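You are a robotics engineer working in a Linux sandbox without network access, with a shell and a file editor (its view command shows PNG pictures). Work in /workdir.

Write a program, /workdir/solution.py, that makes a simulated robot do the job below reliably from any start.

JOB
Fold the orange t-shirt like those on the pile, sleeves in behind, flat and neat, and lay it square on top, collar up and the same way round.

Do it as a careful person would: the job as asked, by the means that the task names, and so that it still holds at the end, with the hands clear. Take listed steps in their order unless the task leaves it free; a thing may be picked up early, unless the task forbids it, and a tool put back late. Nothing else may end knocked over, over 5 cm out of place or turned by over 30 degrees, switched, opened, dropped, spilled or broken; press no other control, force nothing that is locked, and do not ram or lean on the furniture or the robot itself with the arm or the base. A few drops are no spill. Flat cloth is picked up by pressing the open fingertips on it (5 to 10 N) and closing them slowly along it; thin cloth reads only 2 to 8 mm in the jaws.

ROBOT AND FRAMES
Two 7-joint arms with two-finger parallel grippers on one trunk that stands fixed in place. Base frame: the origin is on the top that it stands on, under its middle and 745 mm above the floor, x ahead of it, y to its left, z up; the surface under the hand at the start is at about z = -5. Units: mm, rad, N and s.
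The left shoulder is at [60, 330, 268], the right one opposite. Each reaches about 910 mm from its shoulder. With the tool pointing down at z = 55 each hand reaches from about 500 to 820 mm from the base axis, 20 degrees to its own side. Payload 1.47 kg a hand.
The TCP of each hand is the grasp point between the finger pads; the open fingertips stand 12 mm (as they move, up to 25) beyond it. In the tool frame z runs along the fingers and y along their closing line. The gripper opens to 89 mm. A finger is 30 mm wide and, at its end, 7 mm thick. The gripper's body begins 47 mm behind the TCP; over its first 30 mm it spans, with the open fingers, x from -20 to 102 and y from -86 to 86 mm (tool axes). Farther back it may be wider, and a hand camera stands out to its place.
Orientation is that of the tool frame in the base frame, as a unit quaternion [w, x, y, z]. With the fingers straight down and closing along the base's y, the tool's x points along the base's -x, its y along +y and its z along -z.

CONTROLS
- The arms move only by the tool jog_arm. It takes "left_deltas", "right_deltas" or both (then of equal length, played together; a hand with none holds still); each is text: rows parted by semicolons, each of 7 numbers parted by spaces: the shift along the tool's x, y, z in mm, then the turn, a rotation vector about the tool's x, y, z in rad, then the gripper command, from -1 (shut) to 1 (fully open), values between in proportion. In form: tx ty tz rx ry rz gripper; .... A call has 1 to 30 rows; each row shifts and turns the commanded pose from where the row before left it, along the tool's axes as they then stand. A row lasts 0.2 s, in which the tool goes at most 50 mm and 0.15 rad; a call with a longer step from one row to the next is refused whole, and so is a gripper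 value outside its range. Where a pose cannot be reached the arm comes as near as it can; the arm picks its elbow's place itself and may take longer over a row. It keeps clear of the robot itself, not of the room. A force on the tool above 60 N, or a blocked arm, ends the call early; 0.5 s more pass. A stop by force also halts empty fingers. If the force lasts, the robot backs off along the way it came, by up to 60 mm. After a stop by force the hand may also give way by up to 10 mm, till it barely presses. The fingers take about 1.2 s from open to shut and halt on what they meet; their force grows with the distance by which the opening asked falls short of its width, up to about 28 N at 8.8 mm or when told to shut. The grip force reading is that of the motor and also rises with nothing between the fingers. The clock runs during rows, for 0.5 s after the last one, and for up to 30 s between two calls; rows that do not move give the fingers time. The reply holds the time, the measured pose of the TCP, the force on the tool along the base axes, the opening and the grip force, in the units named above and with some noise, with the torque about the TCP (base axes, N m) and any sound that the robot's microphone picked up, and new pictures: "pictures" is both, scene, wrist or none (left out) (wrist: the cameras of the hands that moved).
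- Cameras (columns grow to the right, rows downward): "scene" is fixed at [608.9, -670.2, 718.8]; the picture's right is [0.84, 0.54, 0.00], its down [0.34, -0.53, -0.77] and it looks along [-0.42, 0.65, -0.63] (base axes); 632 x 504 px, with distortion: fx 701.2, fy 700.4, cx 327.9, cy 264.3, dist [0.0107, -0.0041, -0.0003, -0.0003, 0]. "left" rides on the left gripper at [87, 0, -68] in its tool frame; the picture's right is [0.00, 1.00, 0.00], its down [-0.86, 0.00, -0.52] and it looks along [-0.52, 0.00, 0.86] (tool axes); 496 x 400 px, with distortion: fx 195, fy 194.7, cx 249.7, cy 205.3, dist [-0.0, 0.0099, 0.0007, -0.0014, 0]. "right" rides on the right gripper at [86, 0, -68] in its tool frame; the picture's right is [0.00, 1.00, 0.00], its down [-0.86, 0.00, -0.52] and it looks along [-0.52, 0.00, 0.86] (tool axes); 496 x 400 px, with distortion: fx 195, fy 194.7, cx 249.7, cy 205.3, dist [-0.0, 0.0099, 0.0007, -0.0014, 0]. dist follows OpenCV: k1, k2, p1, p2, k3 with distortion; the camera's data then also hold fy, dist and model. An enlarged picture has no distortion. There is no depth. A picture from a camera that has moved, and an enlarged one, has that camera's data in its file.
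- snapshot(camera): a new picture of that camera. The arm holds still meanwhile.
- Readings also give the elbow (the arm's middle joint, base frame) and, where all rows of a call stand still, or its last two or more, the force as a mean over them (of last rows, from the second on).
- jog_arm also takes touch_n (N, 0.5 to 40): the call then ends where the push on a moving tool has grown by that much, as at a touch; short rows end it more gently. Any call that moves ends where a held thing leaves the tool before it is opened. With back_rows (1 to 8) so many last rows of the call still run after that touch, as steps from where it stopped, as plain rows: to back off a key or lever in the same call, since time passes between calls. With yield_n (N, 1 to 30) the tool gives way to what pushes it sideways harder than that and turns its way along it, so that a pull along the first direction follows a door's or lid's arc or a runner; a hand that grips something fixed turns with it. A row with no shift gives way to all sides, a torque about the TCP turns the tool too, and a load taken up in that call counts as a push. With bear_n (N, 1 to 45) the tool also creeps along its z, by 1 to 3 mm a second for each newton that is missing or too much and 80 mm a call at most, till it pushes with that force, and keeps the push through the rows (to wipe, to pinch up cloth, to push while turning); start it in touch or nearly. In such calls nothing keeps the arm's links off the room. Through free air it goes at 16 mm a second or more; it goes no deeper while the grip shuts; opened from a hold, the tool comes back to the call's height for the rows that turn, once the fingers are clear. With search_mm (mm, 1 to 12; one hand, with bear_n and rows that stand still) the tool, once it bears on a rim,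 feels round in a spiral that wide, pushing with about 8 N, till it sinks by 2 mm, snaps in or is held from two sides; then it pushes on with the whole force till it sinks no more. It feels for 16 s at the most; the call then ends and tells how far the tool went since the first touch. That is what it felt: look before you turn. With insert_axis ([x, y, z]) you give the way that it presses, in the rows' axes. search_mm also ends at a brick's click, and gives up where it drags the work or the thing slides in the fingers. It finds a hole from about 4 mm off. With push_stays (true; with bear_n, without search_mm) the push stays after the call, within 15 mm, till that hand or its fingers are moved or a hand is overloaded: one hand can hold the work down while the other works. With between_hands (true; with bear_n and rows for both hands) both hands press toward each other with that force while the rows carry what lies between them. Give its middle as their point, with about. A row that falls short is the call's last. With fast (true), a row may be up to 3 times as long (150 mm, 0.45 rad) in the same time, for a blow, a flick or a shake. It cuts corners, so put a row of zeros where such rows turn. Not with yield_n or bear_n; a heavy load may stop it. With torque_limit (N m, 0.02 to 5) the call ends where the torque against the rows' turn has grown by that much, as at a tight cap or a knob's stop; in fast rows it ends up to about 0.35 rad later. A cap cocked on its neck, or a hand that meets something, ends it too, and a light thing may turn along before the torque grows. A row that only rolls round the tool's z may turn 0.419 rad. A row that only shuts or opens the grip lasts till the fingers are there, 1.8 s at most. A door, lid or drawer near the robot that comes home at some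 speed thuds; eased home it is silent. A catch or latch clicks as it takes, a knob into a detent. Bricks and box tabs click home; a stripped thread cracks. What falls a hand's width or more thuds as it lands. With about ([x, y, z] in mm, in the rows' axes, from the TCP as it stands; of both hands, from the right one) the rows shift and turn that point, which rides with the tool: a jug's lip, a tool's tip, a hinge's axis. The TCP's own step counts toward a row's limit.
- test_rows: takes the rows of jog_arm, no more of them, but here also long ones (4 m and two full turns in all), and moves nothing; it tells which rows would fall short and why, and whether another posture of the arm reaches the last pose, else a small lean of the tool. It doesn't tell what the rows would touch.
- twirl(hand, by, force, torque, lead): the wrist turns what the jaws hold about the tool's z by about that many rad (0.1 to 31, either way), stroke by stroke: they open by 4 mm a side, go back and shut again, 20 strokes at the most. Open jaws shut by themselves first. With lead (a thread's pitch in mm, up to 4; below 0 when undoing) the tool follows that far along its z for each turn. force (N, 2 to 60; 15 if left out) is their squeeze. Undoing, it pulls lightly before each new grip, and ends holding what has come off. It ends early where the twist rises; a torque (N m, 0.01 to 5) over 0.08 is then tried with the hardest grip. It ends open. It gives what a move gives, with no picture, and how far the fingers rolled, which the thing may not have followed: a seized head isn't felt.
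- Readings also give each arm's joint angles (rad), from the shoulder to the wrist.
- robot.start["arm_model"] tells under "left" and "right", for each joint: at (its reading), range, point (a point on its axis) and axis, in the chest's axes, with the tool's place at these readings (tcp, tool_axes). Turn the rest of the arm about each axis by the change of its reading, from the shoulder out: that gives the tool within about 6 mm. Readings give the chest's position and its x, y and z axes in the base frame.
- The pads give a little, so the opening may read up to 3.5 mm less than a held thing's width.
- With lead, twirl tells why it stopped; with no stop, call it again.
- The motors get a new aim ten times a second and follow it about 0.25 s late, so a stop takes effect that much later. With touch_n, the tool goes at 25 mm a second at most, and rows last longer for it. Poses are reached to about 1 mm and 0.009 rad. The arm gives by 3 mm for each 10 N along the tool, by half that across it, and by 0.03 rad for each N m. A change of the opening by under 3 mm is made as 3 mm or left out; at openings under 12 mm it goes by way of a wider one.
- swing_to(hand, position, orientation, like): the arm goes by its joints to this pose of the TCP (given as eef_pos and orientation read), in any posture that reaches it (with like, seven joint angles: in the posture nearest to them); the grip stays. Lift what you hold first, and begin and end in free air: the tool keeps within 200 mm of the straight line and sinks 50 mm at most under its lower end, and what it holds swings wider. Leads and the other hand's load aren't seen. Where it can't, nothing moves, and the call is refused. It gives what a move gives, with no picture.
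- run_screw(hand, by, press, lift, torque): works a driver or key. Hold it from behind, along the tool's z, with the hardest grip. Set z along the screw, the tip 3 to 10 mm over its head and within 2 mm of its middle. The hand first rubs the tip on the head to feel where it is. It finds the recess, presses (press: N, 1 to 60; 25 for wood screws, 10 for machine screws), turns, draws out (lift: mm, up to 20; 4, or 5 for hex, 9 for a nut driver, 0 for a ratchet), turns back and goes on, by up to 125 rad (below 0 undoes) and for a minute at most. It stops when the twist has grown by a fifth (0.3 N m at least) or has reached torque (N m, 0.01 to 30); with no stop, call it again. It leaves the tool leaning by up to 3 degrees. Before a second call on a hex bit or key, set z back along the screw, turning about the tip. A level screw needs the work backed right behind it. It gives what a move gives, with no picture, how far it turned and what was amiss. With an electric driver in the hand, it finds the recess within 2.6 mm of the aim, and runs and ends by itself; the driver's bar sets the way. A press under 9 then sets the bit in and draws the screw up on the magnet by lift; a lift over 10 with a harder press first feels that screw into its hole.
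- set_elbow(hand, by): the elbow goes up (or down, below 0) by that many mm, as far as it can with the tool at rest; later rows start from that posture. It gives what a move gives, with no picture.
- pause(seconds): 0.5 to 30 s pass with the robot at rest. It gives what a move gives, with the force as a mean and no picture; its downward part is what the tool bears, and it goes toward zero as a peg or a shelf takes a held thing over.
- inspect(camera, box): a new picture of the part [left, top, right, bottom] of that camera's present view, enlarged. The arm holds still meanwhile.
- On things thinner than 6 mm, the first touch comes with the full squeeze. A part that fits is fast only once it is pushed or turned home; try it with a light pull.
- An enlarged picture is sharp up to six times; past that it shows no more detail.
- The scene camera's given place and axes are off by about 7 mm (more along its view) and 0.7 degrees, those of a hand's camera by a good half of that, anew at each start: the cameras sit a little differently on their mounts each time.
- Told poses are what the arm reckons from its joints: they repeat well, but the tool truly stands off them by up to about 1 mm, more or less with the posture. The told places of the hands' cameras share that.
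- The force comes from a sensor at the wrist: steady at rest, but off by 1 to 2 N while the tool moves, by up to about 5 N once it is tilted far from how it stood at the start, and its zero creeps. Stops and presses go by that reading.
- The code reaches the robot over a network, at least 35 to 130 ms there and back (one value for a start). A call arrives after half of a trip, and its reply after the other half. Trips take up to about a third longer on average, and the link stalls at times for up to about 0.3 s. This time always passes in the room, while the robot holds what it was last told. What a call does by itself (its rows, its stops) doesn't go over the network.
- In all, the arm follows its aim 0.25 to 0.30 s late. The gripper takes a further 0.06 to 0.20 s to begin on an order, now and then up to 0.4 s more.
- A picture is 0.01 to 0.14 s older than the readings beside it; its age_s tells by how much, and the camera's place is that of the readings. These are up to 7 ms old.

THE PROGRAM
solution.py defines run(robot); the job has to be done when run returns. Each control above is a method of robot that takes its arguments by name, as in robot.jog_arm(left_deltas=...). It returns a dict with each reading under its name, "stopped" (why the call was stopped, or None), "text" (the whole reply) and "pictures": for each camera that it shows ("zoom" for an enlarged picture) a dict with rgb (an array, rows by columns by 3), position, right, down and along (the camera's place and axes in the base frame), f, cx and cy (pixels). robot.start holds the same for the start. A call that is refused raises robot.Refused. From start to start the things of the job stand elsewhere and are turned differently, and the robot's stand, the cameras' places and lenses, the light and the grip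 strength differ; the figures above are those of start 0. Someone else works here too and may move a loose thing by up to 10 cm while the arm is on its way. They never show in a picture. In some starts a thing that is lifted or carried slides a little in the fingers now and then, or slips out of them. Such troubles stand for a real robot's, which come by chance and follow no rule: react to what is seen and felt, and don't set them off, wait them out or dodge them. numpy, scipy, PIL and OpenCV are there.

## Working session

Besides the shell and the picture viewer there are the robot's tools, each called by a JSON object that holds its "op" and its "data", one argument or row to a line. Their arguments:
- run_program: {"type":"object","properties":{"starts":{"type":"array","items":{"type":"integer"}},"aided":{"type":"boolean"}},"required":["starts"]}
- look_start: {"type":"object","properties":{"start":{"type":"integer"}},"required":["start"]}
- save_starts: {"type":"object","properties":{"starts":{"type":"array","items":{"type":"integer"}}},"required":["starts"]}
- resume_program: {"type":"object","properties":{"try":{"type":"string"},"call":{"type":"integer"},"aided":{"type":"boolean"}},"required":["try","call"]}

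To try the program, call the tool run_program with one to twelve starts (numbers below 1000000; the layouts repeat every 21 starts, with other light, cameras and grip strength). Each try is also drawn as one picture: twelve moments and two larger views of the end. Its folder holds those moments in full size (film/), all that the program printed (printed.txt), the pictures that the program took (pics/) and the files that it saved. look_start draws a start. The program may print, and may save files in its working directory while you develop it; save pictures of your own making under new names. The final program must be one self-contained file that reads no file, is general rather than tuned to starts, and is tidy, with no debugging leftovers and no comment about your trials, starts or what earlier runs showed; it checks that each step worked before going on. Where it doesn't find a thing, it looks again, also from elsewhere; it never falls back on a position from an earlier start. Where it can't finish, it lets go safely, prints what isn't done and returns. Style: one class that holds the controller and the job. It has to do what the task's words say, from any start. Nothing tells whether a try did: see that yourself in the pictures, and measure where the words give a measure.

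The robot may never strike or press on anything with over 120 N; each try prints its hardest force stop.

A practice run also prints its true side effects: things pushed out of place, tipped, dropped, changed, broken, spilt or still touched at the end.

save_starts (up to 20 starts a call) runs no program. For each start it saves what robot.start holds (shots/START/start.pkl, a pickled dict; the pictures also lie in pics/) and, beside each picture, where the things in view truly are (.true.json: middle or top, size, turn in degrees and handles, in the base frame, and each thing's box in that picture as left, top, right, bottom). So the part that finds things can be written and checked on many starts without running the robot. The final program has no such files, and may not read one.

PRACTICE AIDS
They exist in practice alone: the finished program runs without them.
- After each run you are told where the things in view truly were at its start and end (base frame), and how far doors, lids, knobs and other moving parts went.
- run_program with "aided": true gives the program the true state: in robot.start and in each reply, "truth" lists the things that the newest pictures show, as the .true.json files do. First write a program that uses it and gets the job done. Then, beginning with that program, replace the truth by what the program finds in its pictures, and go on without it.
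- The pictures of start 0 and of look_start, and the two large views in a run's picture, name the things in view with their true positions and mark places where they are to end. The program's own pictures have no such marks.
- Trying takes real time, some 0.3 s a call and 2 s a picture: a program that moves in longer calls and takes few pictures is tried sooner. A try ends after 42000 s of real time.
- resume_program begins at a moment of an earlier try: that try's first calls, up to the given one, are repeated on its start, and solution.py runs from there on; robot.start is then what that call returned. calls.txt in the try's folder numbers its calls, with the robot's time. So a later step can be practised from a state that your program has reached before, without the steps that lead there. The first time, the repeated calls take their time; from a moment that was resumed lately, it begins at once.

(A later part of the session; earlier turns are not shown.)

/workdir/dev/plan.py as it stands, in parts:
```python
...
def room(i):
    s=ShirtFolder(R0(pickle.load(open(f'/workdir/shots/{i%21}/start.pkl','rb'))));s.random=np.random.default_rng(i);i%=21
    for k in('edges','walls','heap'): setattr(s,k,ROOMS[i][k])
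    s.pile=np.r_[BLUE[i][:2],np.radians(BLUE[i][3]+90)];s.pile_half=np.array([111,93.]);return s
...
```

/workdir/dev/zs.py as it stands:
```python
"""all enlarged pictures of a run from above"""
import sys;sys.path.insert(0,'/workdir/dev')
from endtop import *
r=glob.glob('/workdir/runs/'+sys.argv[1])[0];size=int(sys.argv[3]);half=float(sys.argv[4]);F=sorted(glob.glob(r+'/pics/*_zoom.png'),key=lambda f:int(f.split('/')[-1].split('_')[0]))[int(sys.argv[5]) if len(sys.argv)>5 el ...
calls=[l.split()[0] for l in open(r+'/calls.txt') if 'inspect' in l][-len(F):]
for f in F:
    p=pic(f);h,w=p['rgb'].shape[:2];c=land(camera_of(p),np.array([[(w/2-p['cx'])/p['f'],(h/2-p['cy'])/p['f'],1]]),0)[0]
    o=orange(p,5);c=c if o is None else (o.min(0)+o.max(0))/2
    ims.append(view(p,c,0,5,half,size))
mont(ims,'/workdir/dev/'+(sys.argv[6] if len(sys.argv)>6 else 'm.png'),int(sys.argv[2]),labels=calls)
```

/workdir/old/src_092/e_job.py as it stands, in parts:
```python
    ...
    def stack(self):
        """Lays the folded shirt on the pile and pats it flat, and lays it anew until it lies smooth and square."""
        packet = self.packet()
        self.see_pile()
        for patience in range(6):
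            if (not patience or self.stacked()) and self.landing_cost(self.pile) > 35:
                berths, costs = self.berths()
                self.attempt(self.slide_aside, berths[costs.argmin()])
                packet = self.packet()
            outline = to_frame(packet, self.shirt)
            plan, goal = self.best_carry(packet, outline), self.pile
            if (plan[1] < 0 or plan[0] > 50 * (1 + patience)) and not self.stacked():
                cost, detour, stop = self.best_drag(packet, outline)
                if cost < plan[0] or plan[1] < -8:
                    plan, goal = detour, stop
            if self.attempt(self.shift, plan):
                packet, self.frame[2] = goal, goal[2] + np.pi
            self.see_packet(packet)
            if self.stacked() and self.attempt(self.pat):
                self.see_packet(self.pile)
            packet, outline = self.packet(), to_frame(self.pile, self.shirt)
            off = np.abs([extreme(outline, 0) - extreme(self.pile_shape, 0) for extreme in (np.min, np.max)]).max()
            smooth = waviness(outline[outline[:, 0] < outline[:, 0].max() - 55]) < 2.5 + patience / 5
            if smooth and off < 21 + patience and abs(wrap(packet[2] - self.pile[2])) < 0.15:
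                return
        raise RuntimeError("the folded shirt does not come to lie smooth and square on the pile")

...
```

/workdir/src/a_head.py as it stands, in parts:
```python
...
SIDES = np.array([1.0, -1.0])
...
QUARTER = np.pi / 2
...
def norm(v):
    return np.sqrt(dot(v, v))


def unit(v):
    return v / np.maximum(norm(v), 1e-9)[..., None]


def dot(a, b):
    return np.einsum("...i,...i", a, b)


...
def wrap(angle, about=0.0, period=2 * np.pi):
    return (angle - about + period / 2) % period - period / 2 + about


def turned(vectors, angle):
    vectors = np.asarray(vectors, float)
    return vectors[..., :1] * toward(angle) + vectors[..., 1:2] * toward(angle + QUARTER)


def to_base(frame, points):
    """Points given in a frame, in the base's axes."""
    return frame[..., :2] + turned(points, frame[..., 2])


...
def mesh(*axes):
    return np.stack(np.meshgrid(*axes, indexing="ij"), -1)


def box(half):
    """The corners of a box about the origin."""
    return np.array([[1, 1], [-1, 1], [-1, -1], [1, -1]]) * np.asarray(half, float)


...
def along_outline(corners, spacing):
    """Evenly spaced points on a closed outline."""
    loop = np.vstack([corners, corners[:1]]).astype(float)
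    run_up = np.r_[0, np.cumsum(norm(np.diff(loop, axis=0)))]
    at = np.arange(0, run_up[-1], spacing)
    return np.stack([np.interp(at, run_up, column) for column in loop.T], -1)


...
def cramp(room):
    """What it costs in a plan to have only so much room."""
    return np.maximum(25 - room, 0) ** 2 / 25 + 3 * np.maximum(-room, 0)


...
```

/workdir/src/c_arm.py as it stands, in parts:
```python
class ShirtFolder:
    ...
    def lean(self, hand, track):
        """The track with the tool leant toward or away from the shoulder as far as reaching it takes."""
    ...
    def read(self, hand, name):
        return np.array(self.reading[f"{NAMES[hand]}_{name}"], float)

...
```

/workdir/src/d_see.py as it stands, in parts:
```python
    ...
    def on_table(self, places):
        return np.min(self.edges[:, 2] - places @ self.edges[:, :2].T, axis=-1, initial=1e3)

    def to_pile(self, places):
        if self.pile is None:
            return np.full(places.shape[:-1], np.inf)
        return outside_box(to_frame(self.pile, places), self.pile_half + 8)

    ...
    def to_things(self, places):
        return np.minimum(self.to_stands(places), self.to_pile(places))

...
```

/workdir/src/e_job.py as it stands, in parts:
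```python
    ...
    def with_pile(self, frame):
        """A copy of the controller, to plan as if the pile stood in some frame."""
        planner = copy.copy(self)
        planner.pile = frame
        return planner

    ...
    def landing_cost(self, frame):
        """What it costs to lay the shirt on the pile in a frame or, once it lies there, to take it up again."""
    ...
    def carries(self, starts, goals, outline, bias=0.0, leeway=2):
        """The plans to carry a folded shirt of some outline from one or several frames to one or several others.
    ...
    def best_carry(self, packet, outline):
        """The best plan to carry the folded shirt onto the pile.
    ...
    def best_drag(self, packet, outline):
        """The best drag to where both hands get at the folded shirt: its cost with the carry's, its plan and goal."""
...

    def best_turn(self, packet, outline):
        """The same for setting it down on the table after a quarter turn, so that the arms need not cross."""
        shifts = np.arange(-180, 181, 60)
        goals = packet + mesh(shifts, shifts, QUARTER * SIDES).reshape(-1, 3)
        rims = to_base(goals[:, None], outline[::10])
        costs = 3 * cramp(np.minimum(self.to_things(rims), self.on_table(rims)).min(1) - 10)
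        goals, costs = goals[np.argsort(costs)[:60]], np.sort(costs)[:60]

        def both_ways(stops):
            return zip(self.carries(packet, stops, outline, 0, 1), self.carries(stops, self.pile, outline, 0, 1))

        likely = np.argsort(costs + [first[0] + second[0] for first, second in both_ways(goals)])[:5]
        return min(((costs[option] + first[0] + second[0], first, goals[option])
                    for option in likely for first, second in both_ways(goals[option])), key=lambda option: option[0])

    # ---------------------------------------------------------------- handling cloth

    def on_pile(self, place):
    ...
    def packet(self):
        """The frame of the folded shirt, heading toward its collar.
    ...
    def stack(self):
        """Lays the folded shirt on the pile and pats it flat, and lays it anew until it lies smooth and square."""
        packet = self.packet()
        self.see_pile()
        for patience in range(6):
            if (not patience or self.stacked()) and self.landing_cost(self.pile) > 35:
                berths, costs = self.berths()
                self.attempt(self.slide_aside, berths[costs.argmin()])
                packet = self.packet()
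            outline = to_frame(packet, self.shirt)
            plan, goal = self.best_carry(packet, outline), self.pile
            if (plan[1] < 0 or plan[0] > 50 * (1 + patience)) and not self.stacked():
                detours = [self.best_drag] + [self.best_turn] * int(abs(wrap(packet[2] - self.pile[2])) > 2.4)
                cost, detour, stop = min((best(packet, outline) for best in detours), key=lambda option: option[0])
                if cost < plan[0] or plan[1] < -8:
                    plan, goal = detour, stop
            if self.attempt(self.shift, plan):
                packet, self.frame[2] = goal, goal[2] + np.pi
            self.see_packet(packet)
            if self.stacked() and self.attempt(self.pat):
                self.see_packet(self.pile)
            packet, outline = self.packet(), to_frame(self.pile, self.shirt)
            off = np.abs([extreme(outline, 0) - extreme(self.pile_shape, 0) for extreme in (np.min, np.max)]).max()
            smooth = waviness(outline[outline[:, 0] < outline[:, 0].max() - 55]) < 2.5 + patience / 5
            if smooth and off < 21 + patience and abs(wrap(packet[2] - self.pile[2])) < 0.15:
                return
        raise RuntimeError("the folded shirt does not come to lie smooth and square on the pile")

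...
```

```bash
cd /workdir && sed -n 1,330p src/c_arm.py
```

```text
class ShirtFolder:
    """The controller of both arms and the steps of the job. A step that fails raises RuntimeError."""

    def __init__(self, robot):
        self.robot = robot
        self.reading = robot.start
        self.random = np.random.default_rng(0)
        models = [robot.start["arm_model"][name] for name in NAMES]
        self.model_angles = np.array([model["at"] for model in models])
        self.model_range = np.array([model["range"] for model in models])
        self.model_pivots = unit(np.array([model["axis"] for model in models]))
        self.model_tool = np.array([model["tool_axes"] for model in models]).swapaxes(1, 2)
        self.model_places = np.array([[*model["point"], model["tcp"]] for model in models], float)
        self.model_places += robot.start["chest position"]
        self.model_places[:, 7] += TIP * self.model_tool[..., 2]
        self.shoulder = self.model_places[:, 1]
        self.lens = [robot.start["pictures"][name] for name in NAMES]
        self.mount, self.white = np.zeros((2, 6)), np.zeros((2, 2))
        self.table_z, self.pile_height = -5.0, 40.0
        self.edges = self.walls = np.zeros((0, 3))
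        self.pile = self.pile_half = self.pile_shape = None
        self.way_back = []
        self.shirt = self.frame = self.face_up = None
        self.under_way, self.jams = {}, []
        self.state = [self.read_state(hand) for hand in HANDS]

    # ---------------------------------------------------------------- the arms' geometry, for arrays of hands too

    def azimuth(self, hand, place):
        return heading(place[..., :2] - self.shoulder[hand, :2])

    def tips(self, track):
        return track[..., :3] + self.table_z * UP

    def chain(self, hand, joints):
        """At some joint angles: the places of the joints and fingertips, the joints' axes and the tool's axes."""
        turns = rotations((joints - self.model_angles[hand])[..., None] * self.model_pivots[hand])
        for joint in range(1, 7):
            turns[..., joint, :, :] = turns[..., joint - 1, :, :] @ turns[..., joint, :, :]
        links = dot(turns, np.diff(self.model_places[hand], axis=-2)[..., None, :])
        places = self.shoulder[hand][..., None, :] + np.cumsum(np.insert(links, 0, 0, axis=-2), axis=-2)
        return places, dot(turns, self.model_pivots[hand][..., None, :]), turns[..., 6, :, :] @ self.model_tool[hand]

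    def follow(self, hand, joints, tips, axes, free=np.ones((7, 1))):
        """The joint angles one step on toward a pose, by the least motion of the free joints, as the robot picks it."""
        places, pivots, tool = self.chain(hand, joints)
        miss = np.concatenate([(tips - places[..., 7, :]) / 300, np.cross(tool, axes, axis=-2).sum(-1) / 2], -1)
        effects = np.concatenate([np.cross(pivots, places[..., 7:, :] - places[..., :7, :]) / 300, pivots], -1) * free
        damped = effects.swapaxes(-1, -2) @ effects + 1e-3 * np.eye(6)
        step = (effects @ np.linalg.solve(damped, miss[..., None]))[..., 0]
        return joints + step / np.maximum(norm(step) / 0.7, 1)[..., None]

    def posture(self, hand, waypoints):
        """The joint angles with which an arm takes up waypoints, its elbow up."""
        joints = np.zeros_like(waypoints[..., :7]) + (0, -0.2, 0, 1.9, 0, 1.3, 0)
        joints[..., 0] = -SIDES[hand] * self.azimuth(hand, waypoints) - waypoints[..., 7]
        joints[..., 2] = waypoints[..., 7]
        joints[..., 6] = SIDES[hand] * (waypoints[..., 3] - self.azimuth(hand, waypoints))
        axes = tool_axes(self.lean(hand, waypoints))
        for _ in range(6):
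            joints = self.follow(hand, joints, self.tips(waypoints), axes, np.arange(7)[:, None] != 2)
        return joints

    def lean(self, hand, track):
        """The track with the tool leant toward or away from the shoulder as far as reaching it takes."""
        track, out = track.copy(), toward(self.azimuth(hand, track))
        tips = self.tips(track) - self.shoulder[hand]
        for _ in range(7):
            angle, outward = norm(track[..., 4:6]), dot(track[..., 4:6], out)
            overhang = TOOL * np.sinc(angle / np.pi)[..., None] * track[..., 4:6]
            level = norm(tips[..., :2] - overhang) - WRIST * np.cos(outward)
            rise = tips[..., 2] + TOOL * np.cos(angle) - WRIST * np.sin(outward)
            nearest, farthest = (np.sqrt(np.maximum(span ** 2 - rise ** 2, 110 ** 2)) for span in (160, 628))
            track[..., 4:6] += np.clip((level - np.clip(level, nearest, farthest)) / TOOL, -0.2, 0.2)[..., None] * out
        return track

    def kept_clear(self, hand, track, slope=0.0):
        """The track, raised as far as the tool's lean beyond some slope lowers one of the fingers."""
        excess = np.maximum(np.abs(tool_axes(self.lean(hand, track))[:, 2, 1]) - slope, 0)
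        return raised(track, (track[:, 2] + (track[:, 6] / 2 + 6) * excess)[:, None])

    def body(self, hand, joints, opening):
        """The centres of the balls around an arm, and the room that it has to fixed things."""
        places, pivots, tool = self.chain(hand, joints)
        balls = HAND_BALLS[:, :3] + np.multiply.outer(opening, HAND_BALLS[:, 4:] * (0, 1, 0))
        joint, link, along, inward, _ = ARM_BALLS.T
        off = pivots[..., link, :] * along[:, None] + pivots[..., joint, :] * inward[:, None]
        off *= SIDES[hand][..., None, None]
        centres = np.concatenate([places[..., 7:, :] + balls @ tool.swapaxes(-1, -2), places[..., joint, :] - off], -2)
        own, other = self.shoulder[hand][..., None, :], self.shoulder[1 - hand][..., None, :]
        heights, order = centres[..., 2] - self.table_z + 12, np.arange(len(RADII))
        gaps = [np.where(order > 1, heights, np.inf),
                np.maximum(self.to_pile(centres[..., :2]), heights - self.pile_height) + 8,
                np.where(order < len(HAND_BALLS), to_rod(centres, own * (1 - UP), own) - 75, np.inf),
                np.where(order < len(HAND_BALLS) + 4, norm(centres - centres[..., -2:-1, :]) - 48, np.inf),
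                *(to_rod(centres, *ends) - radius for *ends, radius in ((other * (1 - UP), other, 75), *TRUNK)),
                *(wall[2] - centres[..., :2] @ wall[:2] - 20 for wall in self.walls)]
        return centres, (np.min(gaps, 0) - RADII).min(-1)

    def sweep(self, hand, track):
        """What body gives, for an arm that plays a track.

        Nearing a joint's limit, a lock or a posture in which the arm has jammed counts as a lack of room.
        """
        legs = np.abs(np.diff(track, axis=0))
        sizes = np.maximum(norm(legs[..., :3]) / 50, legs[..., 3] / 0.35)
        joints = [self.posture(hand, track[0])]
        track = self.lean(hand, subdivide(track, [int(size.max()) + 1 for size in sizes]))
        for tips, axes in zip(self.tips(track)[1:], tool_axes(track)[1:]):
            joints.append(self.follow(hand, joints[-1], tips, axes))
        joints = np.array(joints)
        centres, room = self.body(hand, joints, track[..., 6])
        to_limits = np.minimum(joints - self.model_range[hand, :, 0], self.model_range[hand, :, 1] - joints).min(-1)
        to_lock = np.hypot(np.sin(joints[..., 1]), np.maximum(np.cos(joints[..., 2]), 0))
        to_jams = [np.where(hand == jammed, 100 * norm((joints - at)[..., :6]) - 5, np.inf) for jammed, at in self.jams]
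        return centres, np.min([room, 200 * to_limits - 16, 120 * to_lock - 50, 60 * joints[..., 5] + 10, *to_jams], 0)

    def rooms(self, hands, jobs, leeway):
        """For many jobs: the least room of each arm, between the arms, and around cloth that both hold.

        Leaning for the sake of reach and working low at the table's edge count as a lack of room.
        """
        centres, rooms = self.sweep(hands, jobs)
        most_lean = np.where(np.minimum.accumulate(jobs[..., 6]) > 0, 0.17, 0.55) + 0.3 * np.minimum(leeway[..., 0], 1)
        to_reach = 35 - 35 * (norm(self.lean(hands, jobs) - jobs) / most_lean) ** 1.5
        rooms = np.concatenate([rooms, to_reach, self.on_table(jobs[..., :2]) + jobs[..., 2]]).min(0)
        if hands.shape[1] == 1:
            other = self.shoulder[1 - hands, None]
            return np.c_[rooms, (to_rod(centres, other + 100 * UP, other + 520 * UP) - 100 - RADII).min((0, 3))]
        cloth = self.to_stands(np.linspace(jobs[..., 0, :2], jobs[..., 1, :2], 7)).min((0, 1)) + 25
        return np.c_[rooms, room_between(centres[:, :, 0], centres[:, :, 1]).min(0), cloth]

    def assign(self, jobs, leeway=1.0, twist=0.3):
        """Gives each of several like jobs to the hands that have the most room for it.

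        Where room is short it tries other elbow postures and, within a leeway, turns and leans of the tools.
        Returns a plan for each job: its cost, its least room and each hand's track.
        """
        count, width, leeway = len(jobs), jobs[0].shape[1], np.reshape(leeway, (-1, 1, 1, 1))
        choices = np.tile(mesh(*[HANDS] * (width + 1)).reshape(-1, width + 1), (count, 1))
        hands, family = (choices[:, :1] + np.arange(width)) % 2, np.arange(len(choices)).reshape(count, -1)
        plain = np.repeat(np.stack(jobs, 1), family.shape[1], 1)
        roll = plain[..., 3] - self.azimuth(hands, plain)
        middle = (roll.min(0) + roll.max(0)) / 2
        turn = np.pi * (np.floor(-middle / np.pi) + choices[:, 1:])
        plain[..., 3] += turn
        tracks, changes = plain.copy(), np.zeros((len(choices), width, 5))
        cost, room = np.full((2, len(choices)), np.inf)
        tried, trials = family.ravel(), changes.copy()
        for content in [2] * (4 + 8 // count) + [25] * (24 // count ** 2):
            varied = plain[:, tried]
            varied[..., 4:6] *= 1 - np.minimum(0.5 * leeway * np.abs(trials[..., 3:4]), 1)
            varied[..., 3:6] += leeway * trials[..., :3] * (twist, 0.12, 0.12)
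            varied[..., 7] = 0.7 * trials[..., 4]
            rooms = self.rooms(hands[tried], varied, leeway)
            costs = cramp(rooms).sum(1) + (trials ** 2 @ (9, 6, 6, 8, 1.2) + 0.2 * np.abs(middle + turn)[tried]).sum(1)
            for trial, which in enumerate(tried):
                if costs[trial] < cost[which]:
                    cost[which], room[which] = costs[trial], rooms[trial].min()
                    tracks[:, which], changes[which] = varied[:, trial], trials[trial]
            leaders = np.take_along_axis(family, np.argsort(cost[family])[:, :2], 1)
            tried = leaders[cost[leaders[:, 0]] > content].ravel()
            if not tried.size:
                break
            tried = np.repeat(tried, max(2, 40 // len(tried)))
            steps = self.random.normal(0, self.random.uniform(0.2, 1.2, (len(tried), 1, 1)), changes[tried].shape)
            steps *= self.random.random(steps.shape) < 0.35
            trials = np.clip(changes[tried] + steps, -1.8, 1.8)
        return [(cost[best], room[best], dict(zip(hands[best].tolist(), tracks[:, best].swapaxes(0, 1))))
                for best in leaders[:, 0]]

    def stops(self, hand, goal):
        """Waypoints for a hand's swings: where it stands, its goal, places over these, and places where it may wait."""
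        state, roll = self.state[hand], np.clip(goal[3] - self.azimuth(hand, goal), -1.6, 1.6)
        eased = way(state, state[2], state[3], elbow=np.clip(state[7], -1, 1))
        spare = np.array([way(self.shoulder[hand, :2] + reach * toward(angle), 625 - 0.3 * reach, angle + roll)
                          for reach, angles in ((215, np.linspace(-1.2, 1.6, 6)), (400, np.linspace(2, -1, 6)))
                          for angle in SIDES[hand] * angles])
        blocked = self.body(hand, self.posture(hand, spare), 0)[1] < 5
        return np.array([state, goal, raised(goal, 260), raised(eased, 200), raised(eased, 420),
                         *spare[np.argsort(blocked, kind="stable")[:9]]])

    # ---------------------------------------------------------------- moving

    def read(self, hand, name):
        return np.array(self.reading[f"{NAMES[hand]}_{name}"], float)

    def read_pose(self, hand):
        return self.read(hand, "eef_pos"), Rotation.from_quat(np.roll(self.read(hand, "orientation"), -1)).as_matrix()

    def read_state(self, hand):
        """The waypoint at which the hand stands, its yaw unwound as the last joint is."""
        position, axes = self.read_pose(hand)
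        tilt = unit(axes[:2, 2]) * np.arccos(np.clip(-axes[2, 2], -1, 1))
        yaw = heading(Rotation.from_rotvec([-tilt[1], tilt[0], 0]).apply(axes[:, 0]))
        tip, opening, joints = position + TIP * axes[:, 2], self.read(hand, "opening"), self.read(hand, "joint angles")
        yaw = wrap(yaw, self.azimuth(hand, tip) + SIDES[hand] * joints[6])
        return way(tip, tip[2] - self.table_z, yaw, tilt, opening if opening > 18 else 0, joints[2])

    def rows(self, tracks, step, turn):
        """Cuts tracks into rows of equal duration: the TCP's place, its axes and the opening at each."""
        parts = 10
        dense = {hand: self.lean(hand, subdivide(np.array([self.state[hand], *track]), parts))
                 for hand, track in tracks.items()}
        cost = 1e-6
        for path in dense.values():
            turns = Rotation.from_matrix(tool_axes(path))
            cost = np.maximum(cost, norm(np.diff(path[:, :3], axis=0)) / step)
            cost = np.maximum(cost, (turns[:-1].inv() * turns[1:]).magnitude() / turn)
        clock = np.r_[0, np.cumsum(cost)]
        legs = [np.linspace(a, b, int(np.ceil(b - a)) + 1)[1:] for a, b in zip(clock[::parts], clock[parts::parts])]
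        rows = {}
        for hand, path in dense.items():
            path = np.stack([np.interp(np.concatenate(legs), clock, column) for column in path.T], -1)
            axes = tool_axes(path)
            openings = np.repeat([waypoint[6] for waypoint in tracks[hand]], [len(leg) for leg in legs])
            rows[hand] = list(zip(self.tips(path) - TIP * axes[:, :, 2], axes, openings))
        return rows

    def deltas(self, hand, rows):
        """Rows as the text that jog_arm takes."""
        position, axes = self.read_pose(hand)
        lines = []
        for next_position, next_axes, opening in rows:
            values = [*(next_position - position) @ axes, *Rotation.from_matrix(axes.T @ next_axes).as_rotvec(),
                      min(opening / 44.5 - 1, 1)]
            lines.append(" ".join(f"{value:.4f}" for value in values))
            position, axes = next_position, next_axes
        return ";".join(lines)

    def command(self, control, **arguments):
        """Calls a control that moves the robot, and notes where the hands then stand. A missed pinch is no fault."""
        try:
            self.reading = control(**arguments)
        except self.robot.Refused as refusal:
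            raise RuntimeError(str(refusal)) from refusal
        self.state = [self.read_state(hand) for hand in HANDS]
        stopped = self.reading["stopped"] or ""
        if "blocked" in stopped or "limit" in stopped:
            self.note_jam(hand for hand in HANDS if f"{NAMES[hand]} hand" in stopped)
        if stopped and not ("bear_n" in arguments and "left the tool" in stopped):
            raise RuntimeError(stopped)

    def note_jam(self, hands):
        self.jams += [(hand, self.read(hand, "joint angles")) for hand in hands]

    def move(self, tracks, step=42.0, turn=0.125, **options):
        """Plays the hands' tracks together from where they stand."""
        rows = self.rows(tracks, step, turn)
        for first in range(0, len(next(iter(rows.values()))), 30):
            part = {hand: listed[first:first + 30] for hand, listed in rows.items()}
            self.command(self.robot.jog_arm, **options,
                         **{NAMES[hand] + "_deltas": self.deltas(hand, part[hand]) for hand in part})
            short = [hand for hand in part if norm(self.read_pose(hand)[0] - part[hand][-1][0]) > 15]
            if short and "bear_n" not in options:
                self.note_jam(short)
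                raise RuntimeError("a move fell short")

    def swing(self, hand, waypoint):
        """Swings an empty hand to a waypoint. Tells whether the robot took the order."""
        axes = tool_axes(self.lean(hand, waypoint))
        position = self.tips(waypoint) - TIP * axes[:, 2]
        try:
            self.command(self.robot.swing_to, hand=NAMES[hand], position=position.tolist(),
                         orientation=np.roll(Rotation.from_matrix(axes).as_quat(), 1).tolist(),
                         like=self.posture(hand, waypoint).tolist())
        except RuntimeError as trouble:
            if not isinstance(trouble.__cause__, self.robot.Refused):
                raise
            return False
        return True

    def swing_rooms(self, hand, postures):
        """The room along an arm's swing from each of its postures to each, with the other arm in each of its own."""
        swings = np.linspace(postures[hand][:, None], postures[hand][None], 14)
        centres, room = self.body(hand, swings, self.state[hand][6])
        waiting, _ = self.body(1 - hand, postures[1 - hand], self.state[1 - hand][6])
        tips = centres[..., :2, :].mean(-2)
        room = np.min([room, tips[..., 2] - self.table_z - 80, 200 - to_rod(tips, tips[0], tips[-1] + 1)], axis=0)
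        return np.minimum(room[..., None], room_between(centres[..., None, :, :], waiting))

    def approach(self, tracks):
        """Brings the empty hands to the starts of their tracks; a hand without one gets out of the way."""
        goals = [tracks[hand][0] if hand in tracks else state for hand, state in enumerate(self.state)]
        for height in (HOVER, 170, 260):
            self.settle([opened(raised(now, height), min(now[6], goal[6])) for now, goal in zip(self.state, goals)])
            if self.swing_in_turn(tracks, goals):
                self.settle([opened(now, goal[6]) for now, goal in zip(self.state, goals)])
                return
        raise RuntimeError("there is no free way for the arms")

    def swing_in_turn(self, tracks, goals):
        """Swings the hands to their goals by the stops and in the order that are best. Tells whether it found a way."""
        stops = [self.stops(hand, goals[hand]) for hand in HANDS]
        postures = [np.vstack([self.read(hand, "joint angles"), self.posture(hand, stops[hand][1:])]) for hand in HANDS]
        count = len(stops[0])
        start, end, other = np.indices((count,) * 3)
        costs, final, links = np.full((count ** 2 + 1,) * 2, np.inf), [], []
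        for hand, (stride, other_stride) in enumerate(((count, 1), (1, count))):
            room, turn = self.swing_rooms(hand, postures), np.abs(postures[hand][:, None] - postures[hand]).max(-1)
            free = room.min(0) > min(room[0, 0, 0, 0] - 5, -10)
            links.append(np.array([start, end]) * stride + other * other_stride)
            cost = 3 + turn[..., None] + cramp(room - 10).mean(0) + cramp(room).max(0)
            costs[tuple(links[hand])] = np.where(free, cost, np.inf)
            if hand in tracks:
                final.append(np.where(turn[1] < 0.03, 1, np.inf))
            else:
                waiting, _ = self.body(hand, postures[hand], self.state[hand][6])
                between = room_between(self.sweep(1 - hand, tracks[1 - hand])[0][:, None], waiting).min(0)
                final.append(np.where((stops[hand][:, 2] > 400) & (between > 0), 5 * cramp(between / 3), np.inf))
        costs[:-1, -1] = np.add.outer(*final).ravel()
        here = refusals = 0
        while (onward := dijkstra(costs.T, indices=count ** 2, return_predecessors=True)[1][here]) != count ** 2:
            if onward < 0 or refusals > 12:
                return False
            hand = int(onward // count == here // count)
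            first, second = divmod(here, count)[hand], divmod(onward, count)[hand]
            if self.swing(hand, stops[hand][second]):
                here = onward
            else:
                costs[tuple(links[hand][:, first, second])] += 15
                costs[here, onward], refusals = np.inf, refusals + 1
        return True

    def settle(self, waypoints):
        """Moves each hand to a waypoint close by, unless it is there."""
        tracks = {hand: [waypoints[hand]] for hand in HANDS if norm(waypoints[hand] - self.state[hand]) > 4}
        if tracks:
            self.move(tracks)
```

```bash
cd /workdir && python3 dev/zs.py '092_start126039' 5 380 330 0; sed -n 1,75p src/a_head.py
```

```text
"""Fold the orange t-shirt and lay it on the pile of folded shirts.

The shirt is shaken out and laid face down, its sides and sleeves are folded
in, the collar half is folded over the hem half, and both hands lift the folded
shirt onto the pile. A pile that is in the way or out of reach is slid along
first, and back at the end. The hand cameras check every step.

Lengths are in mm and angles in rad. A frame is (x, y, heading) on the table.
A waypoint is (x, y, height over the table, yaw, tilt x, tilt y) of the shut
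fingertips, the opening, and the third joint's angle for an arm that swings
there. A track is an array of waypoints, with time along its first axis, and
a job is one or two tracks side by side. Hand 0 is the left one.
"""
import copy
import itertools
from functools import partial

import cv2
import numpy as np
from scipy.optimize import least_squares
from scipy.sparse.csgraph import dijkstra
from scipy.spatial import cKDTree
from scipy.spatial.transform import Rotation

HANDS = (0, 1)
NAMES = ("left", "right")
SIDES = np.array([1.0, -1.0])
UP = np.array([0.0, 0.0, 1.0])
QUARTER = np.pi / 2
HOVER, LIFT = 100.0, 96.0
ROUNDS = 5

# The least opening that shut fingers read on cloth, and on all the layers of a folded side.
THIN, THICK = 1.4, 2.55

# From the fingertips to the TCP and to the wrist's level, and from the tool's axis to the wrist.
TIP, TOOL, WRIST = 25.0, 272.0, 76.0

# The hand camera's place (from the fingertips) and axes, in the tool's axes.
CAMERA = np.array([87.0, 0.0, -93.0])
CAMERA_AXES = np.array([[0, 1, 0], [-0.857, 0, -0.515], [-0.515, 0, 0.857]])

# Balls around the hand: centre from the fingertips, radius, and the share of the opening that it moves by.
HAND_BALLS = np.array([
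    [0, 2, -20, 17, 0.5], [0, -2, -20, 17, -0.5], [0, 31, -82, 19, 0.45], [0, -31, -82, 19, -0.45],
    [0, 22, -125, 34, 0], [0, -22, -125, 34, 0], [93, 0, -105, 21, 0], [52, 0, -130, 14, 0], [-36, 0, -110, 25, 0],
    [0, 0, -185, 45, 0], [0, 0, -235, 44, 0], [0, 0, -285, 44, 0]])

# Balls around the arm: a joint, the joint along whose axis it lies off that, how far, how far inward, and the radius.
ARM_BALLS = np.array([
    [5, 4, 0, 15, 45], [5, 4, 0, -45, 54], [5, 4, -82, -42, 58], [5, 4, -160, 0, 50], [5, 4, -235, -12, 72],
    [3, 4, 70, -82, 54], [3, 4, 0, -80, 56], [3, 4, 0, 22, 66], [1, 2, 250, 22, 66], [1, 2, 160, 20, 62],
    [1, 2, 90, 80, 68], [1, 2, 0, 80, 62]])
RADII = np.r_[HAND_BALLS[:, 3], ARM_BALLS[:, 4]]

# The trunk's foot, bracket and mast, as rods: two ends and a radius.
TRUNK = (((0, 0, 0), (0, 0, 40), 54), ((-80, 0, 90), (30, 0, 90), 32), ((15, 0, 0), (-130, 0, 800), 18))

# Half the size of the table top, which stands in a corner of the room.
TABLE_HALF = np.array([678.0, 378.0])

# Half of the flat shirt's outline, from the middle of its hem: toward the collar, and to the side.
HALF_SHIRT = np.array([[0, 159], [260, 162], [256, 202], [341, 247], [399, 130], [424, 60], [438, 52],
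                       [424, 22]], float)
SHIRT = np.vstack([HALF_SHIRT, HALF_SHIRT[::-1] * [1, -1]])
HEM, SLEEVE, LENGTH = HALF_SHIRT[0], HALF_SHIRT[3], HALF_SHIRT[6, 0]
CORNERS = np.array([HEM, HEM * (1, -1)])

# Where the fingers go as they lay the collar down on the hem.
PAST_HEM = np.array([[-45, -90], [-45, 0], [-45, 90]])

# How far the shirt is drawn out after hanging by its sleeves, and after hanging by any two tips.
SHORT_DRAW, LONG_DRAW = 310, 440

# A hand's steps at an edge of the folded shirt: how far inward, how high and how wide open.
```

View /workdir/dev/m.png

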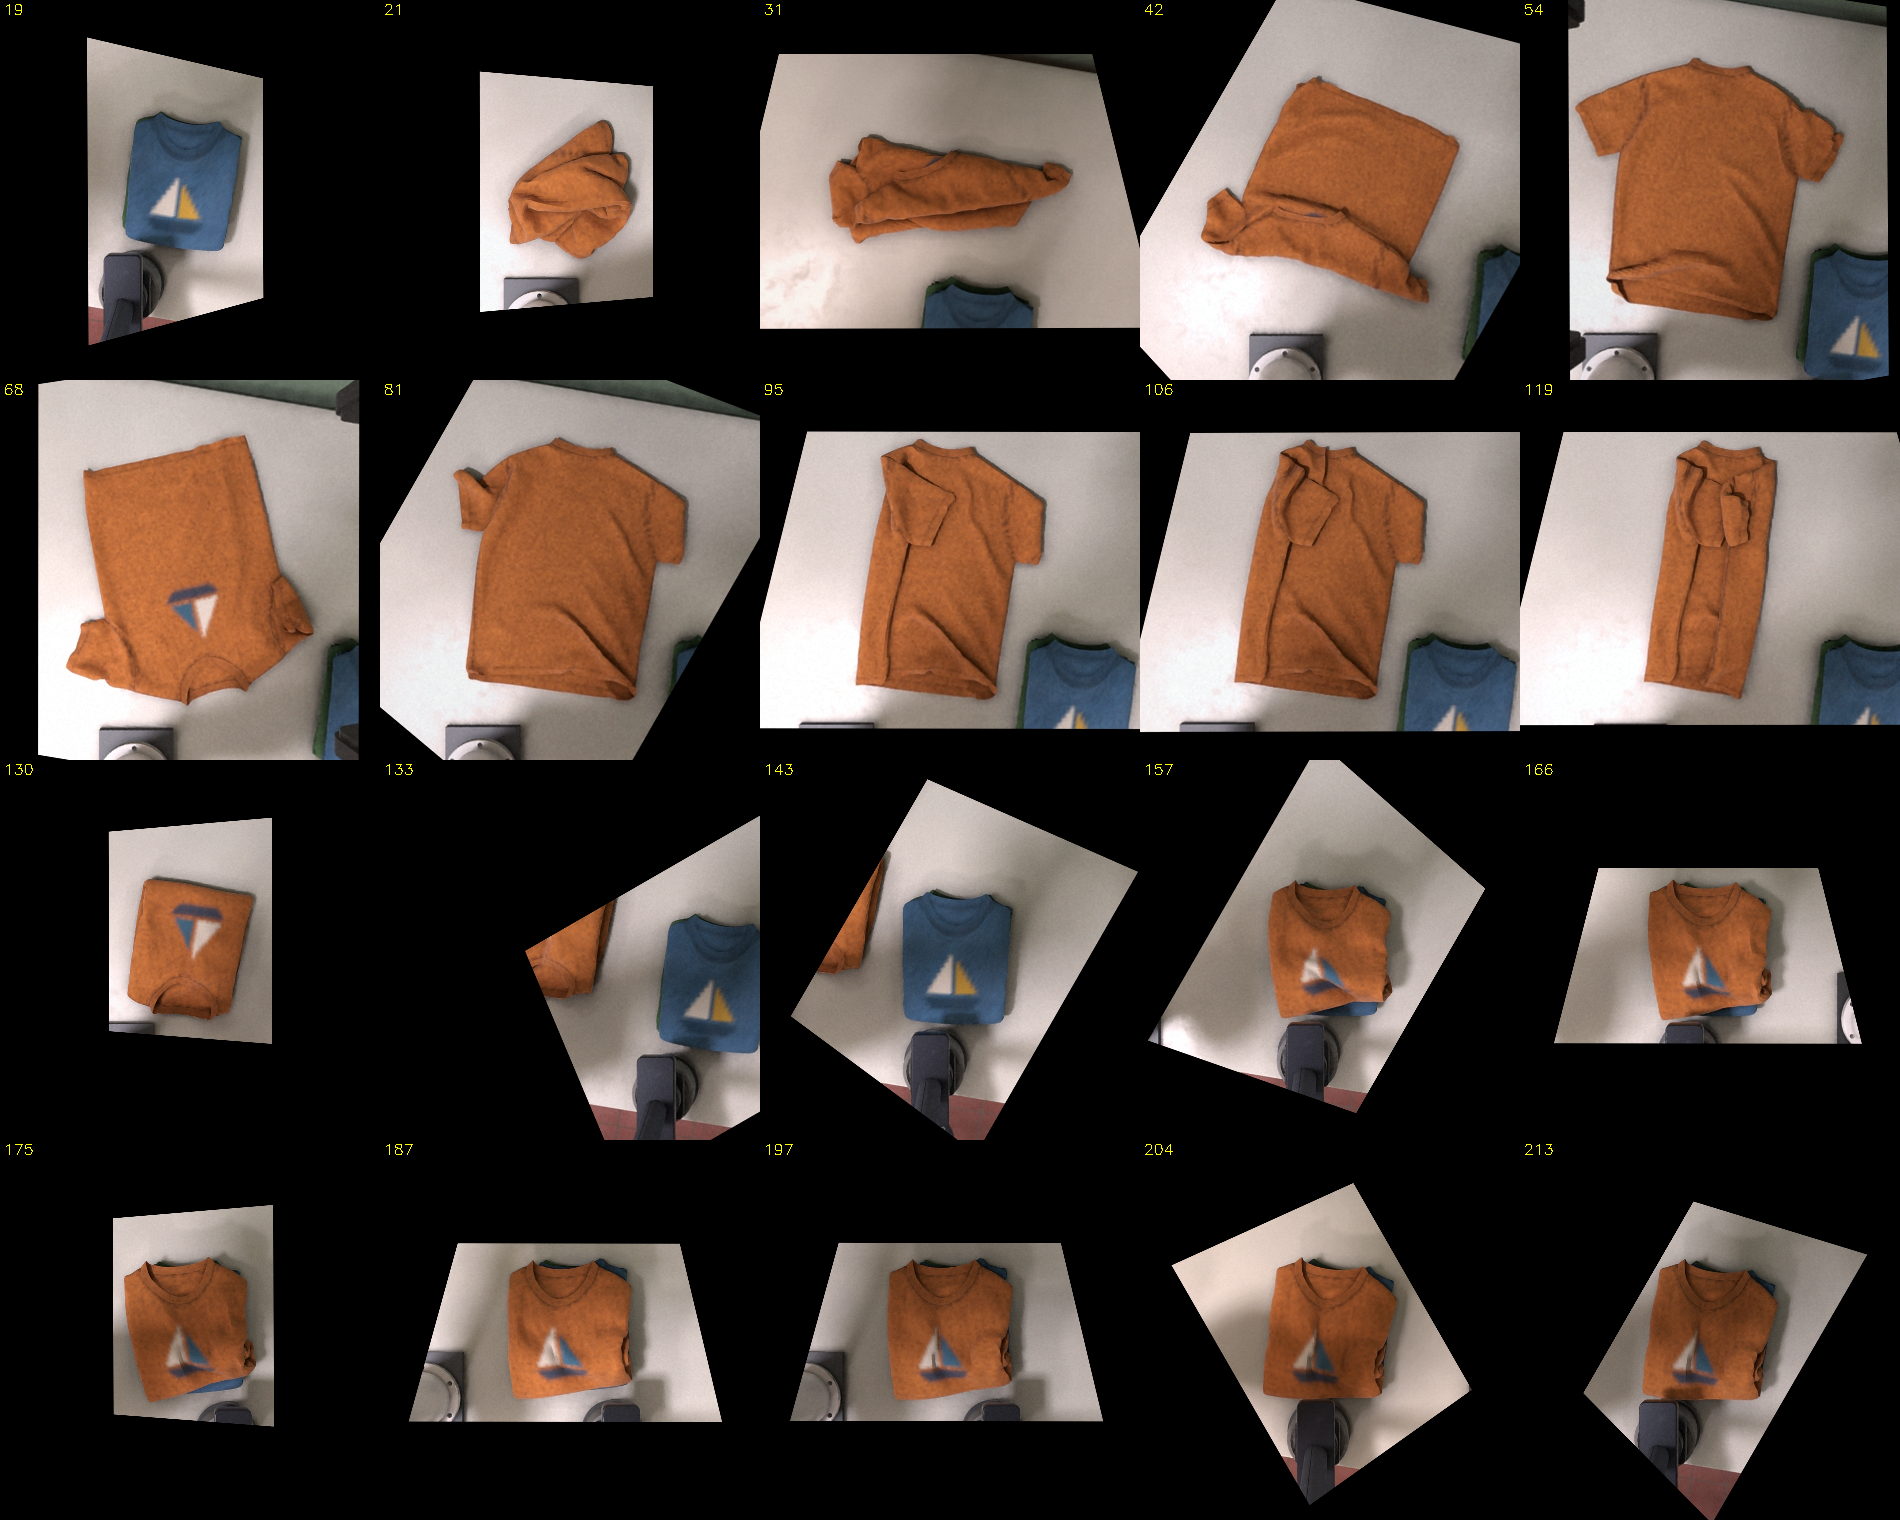

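```bash
cd /workdir && python3 - <<'E'
f='src/e_job.py';s=open(f).read()
a=s.index('    def best_turn(');b=s.index('    # ---------------------------------------------------------------- handling cloth')
s=s[:a]+'''    def best_turn(self, packet, outline):
        """The plan and the goal of the best quarter turn of the folded shirt that leaves room to slide the pile."""
        cleared = copy.copy(self)
        cleared.shirt = self.shirt + 1e4
        berths, costs = cleared.berths()
        slid, shifts = self.with_pile(berths[costs.argmin()]), np.arange(-200, 201, 40)
        goals = packet + mesh(shifts, shifts, QUARTER * SIDES).reshape(-1, 3)
        rims = to_base(goals[:, None], outline[::10])
        costs = 3 * cramp(np.min([self.to_things(rims), slid.to_pile(rims) - 20, self.on_table(rims)], (0, 2)) - 10)
        for count in (60, 5, 1):
            best = np.argsort(costs if count == 60 else totals)[:count]
            goals, costs = goals[best], costs[best]
            plans = self.carries(packet, goals, outline, 0, 1), slid.carries(goals, slid.pile, outline, 0, 1)
            totals = costs + [first[0] + second[0] for first, second in zip(*plans)]
        return plans[0][0], goals[0]

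'''+s[b:]
old='''                detours = [self.best_drag] + [self.best_turn] * int(abs(wrap(packet[2] - self.pile[2])) > 2.4)
                cost, detour, stop = min((best(packet, outline) for best in detours), key=lambda option: option[0])
'''
assert old in s
s=s.replace(old,'''                cost, detour, stop = self.best_drag(packet, outline)
''')
open(f,'w').write(s)
E
cat > dev/t18.py <<'E'
import sys;sys.path.insert(0,'/workdir/dev')
from plan import *
def tw(s,plan):
    T=[s.lean(h,t) for h,t in plan[2].items()];a=turned(unit(T[0][:,:2]-T[1][:,:2]),-QUARTER)
    d=[dot(t[:,4:6],a) for t in T];return f'cost {plan[0]:.0f} room {plan[1]:.0f} dips pick {d[0][4]:.2f} {d[1][4]:.2f} land {d[0][-5]:.2f} {d[1][-5]:.2f}'
def one(n):
    s=room(n);s.pile=np.array([175,-88,-.14]);s.pile_height=38;s.table_z=-10;s.pile_shape=along_outline(box(s.pile_half-3),2)
    pk=np.array([[280,235,2.9],[270,190,2.75],[300,260,3.05],[280,235,2.9]][n//21%4],float);o=along_outline(box((110,88)),2);s.shirt=to_base(pk,o);out=[]
    t0=time.time();plan,g=s.best_turn(pk,o);out.append(f"{n} {time.time()-t0:.0f}s first to {g.round(1)} "+tw(s,plan))
    s.shirt=to_base(g,o);b,c=s.berths();p=s.with_pile(b[c.argmin()])
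    out.append(f"   home {s.landing_cost(s.pile):.0f} berth {p.pile.round(1)} {c.min():.0f} landing {s.landing_cost(p.pile):.0f} gap {p.to_pile(s.shirt).min():.0f} "+tw(p,p.best_carry(g,o)))
    out.append("   "+" ".join(f"{b[i,:2].round()}:{c[i]:.0f}" for i in np.argsort(c)[:6]))
    return "\n".join(out)
if __name__=='__main__':
    import multiprocessing as mp
    print("\n".join(mp.Pool(2).map(one,[18,39,60,81],1)))
E
python3 dev/t18.py; sed -n 75,90p src/a_head.py
```

```text
18 30s first to [480.  315.    4.5] cost 13 room 13 dips pick 0.01 0.01 land -0.47 0.05
   home 146 berth [241.7 100.6  -0.1] 158 landing 8 gap 43 cost 9 room 15 dips pick 0.00 -0.07 land -0.03 -0.01
   [242. 101.]:158 [225.  53.]:159 [203. 110.]:165 [208.   6.]:237 [192. -41.]:338 [175. -88.]:404
39 31s first to [470.  310.    4.3] cost 16 room 12 dips pick -0.00 0.01 land -0.32 0.06
   home 150 berth [241.7 100.6  -0.1] 159 landing 8 gap 43 cost 7 room 16 dips pick 0.01 -0.13 land -0.04 -0.04
   [242. 101.]:159 [203. 110.]:160 [225.  53.]:177 [208.   6.]:233 [192. -41.]:304 [196.  61.]:419
60 27s first to [380.  380.    4.6] cost 15 room 10 dips pick -0.01 -0.00 land -0.44 0.07
   home 149 berth [241.7 100.6  -0.1] 157 landing 8 gap 81 cost 20 room 18 dips pick -0.03 -0.11 land -0.11 -0.03
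   [242. 101.]:157 [203. 110.]:160 [225.  53.]:164 [258. 148.]:165 [208.   6.]:247 [192. -41.]:304
81 27s first to [400.  355.    4.5] cost 14 room 9 dips pick -0.00 0.01 land -0.38 0.07
   home 147 berth [241.7 100.6  -0.1] 159 landing 8 gap 62 cost 14 room 9 dips pick 0.01 -0.13 land -0.04 -0.05
   [242. 101.]:159 [203. 110.]:159 [225.  53.]:162 [258. 148.]:187 [208.   6.]:240 [192. -41.]:301
# A hand's steps at an edge of the folded shirt: how far inward, how high and how wide open.
# To scoop the edge up, one finger slips under it as the other comes down on it.
# To lay it down, the upper finger brushes it flat, rising so as not to drag the shirt along.
SCOOP = ((21, HOVER, 64), (21, 10.7, 64), (29, 9.7, 42), (38, 6.5, 20), (38, 6.5, 0), (38, 35, 0))
LAY = ((38, 29, 0), (31, 13, 0), (31, 13, 32), (20, 22, 32), (-8, 31, 32), (-8, 75, 32))

# How far short of its place the folded shirt comes down, to be drawn onto the pile.
RUN_IN = 30

# How freely the tools may lean as they lay it on the pile, and what that costs in a plan: leaning twists it.
LEEWAYS = ((1, 0), (2, 20), (3, 50))


# -------------------------------------------------------------------- geometry

def norm(v):
```

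```bash
cd /workdir && python3 - <<'E'
f='src/e_job.py';s=open(f).read()
a=s.index('    def best_turn(');b=s.index('    # ---------------------------------------------------------------- handling cloth')
s=s[:a]+'''    def best_turn(self, packet, outline):
        """The plan and the goal of the best quarter turn of the folded shirt that leaves room to slide the pile."""
        def strain(plan):
            leans = [norm(self.lean(hand, track) - track)[[4, -5]] for hand, track in plan[2].items()]
            return plan[0] + 60 * np.sum(leans)

        cleared = copy.copy(self)
        cleared.shirt = self.shirt + 1e4
        berths, costs = cleared.berths()
        slid, shifts = self.with_pile(berths[costs.argmin()]), np.arange(-280, 281, 40)
        goals = packet + mesh(shifts, shifts, QUARTER * SIDES).reshape(-1, 3)
        rims = to_base(goals[:, None], outline[::10])
        room = np.min([self.to_things(rims), slid.to_pile(rims) - 15, self.on_table(rims)], axis=(0, 2))
        totals = costs = 3 * cramp(room - 10) + 0.03 * norm(goals[:, :2] - (380, 0))
        for count in (60, 5, 2):
            best = np.argsort(totals)[:count]
            goals, costs = goals[best], costs[best]
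            turns, onward = self.carries(packet, goals, outline, 0, 1), slid.carries(goals, slid.pile, outline, 0, 1)
            totals = costs + [strain(first) + strain(second) for first, second in zip(turns, onward)]
        return turns[totals.argmin()], goals[totals.argmin()]

'''+s[b:]
open(f,'w').write(s)
E
python3 dev/t18.py
```

```text
18 28s first to [440.  -45.    1.3] cost 15 room 11 dips pick 0.00 -0.02 land -0.03 0.01
   home 151 berth [202.9 110.   -0.1] 162 landing 12 gap 51 cost 15 room 11 dips pick 0.01 -0.02 land -0.18 -0.01
   [203. 110.]:162 [225.  53.]:168 [242. 101.]:180 [208.   6.]:252 [192. -41.]:325 [196.  61.]:423
39 28s first to [470.  -50.    1.2] cost 11 room 15 dips pick -0.02 0.00 land 0.03 -0.00
   home 145 berth [241.7 100.6  -0.1] 160 landing 9 gap 40 cost 24 room 13 dips pick -0.00 0.00 land -0.14 0.07
   [242. 101.]:160 [225.  53.]:161 [258. 148.]:164 [203. 110.]:165 [208.   6.]:244 [192. -41.]:302
60 28s first to [500.  100.    1.5] cost 19 room 14 dips pick 0.00 0.00 land 0.02 0.00
   home 150 berth [241.7 100.6  -0.1] 156 landing 7 gap 46 cost 21 room 8 dips pick 0.02 0.08 land -0.02 0.02
   [242. 101.]:156 [225.  53.]:159 [203. 110.]:165 [258. 148.]:165 [208.   6.]:250 [192. -41.]:297
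81 28s first to [480.  -45.    4.5] cost 23 room 12 dips pick -0.01 -0.01 land -0.02 -0.03
   home 143 berth [241.7 100.6  -0.1] 156 landing 10 gap 50 cost 8 room 15 dips pick 0.02 0.00 land -0.03 -0.03
   [242. 101.]:156 [203. 110.]:160 [258. 148.]:160 [225.  53.]:172 [208.   6.]:243 [192. -41.]:306
```

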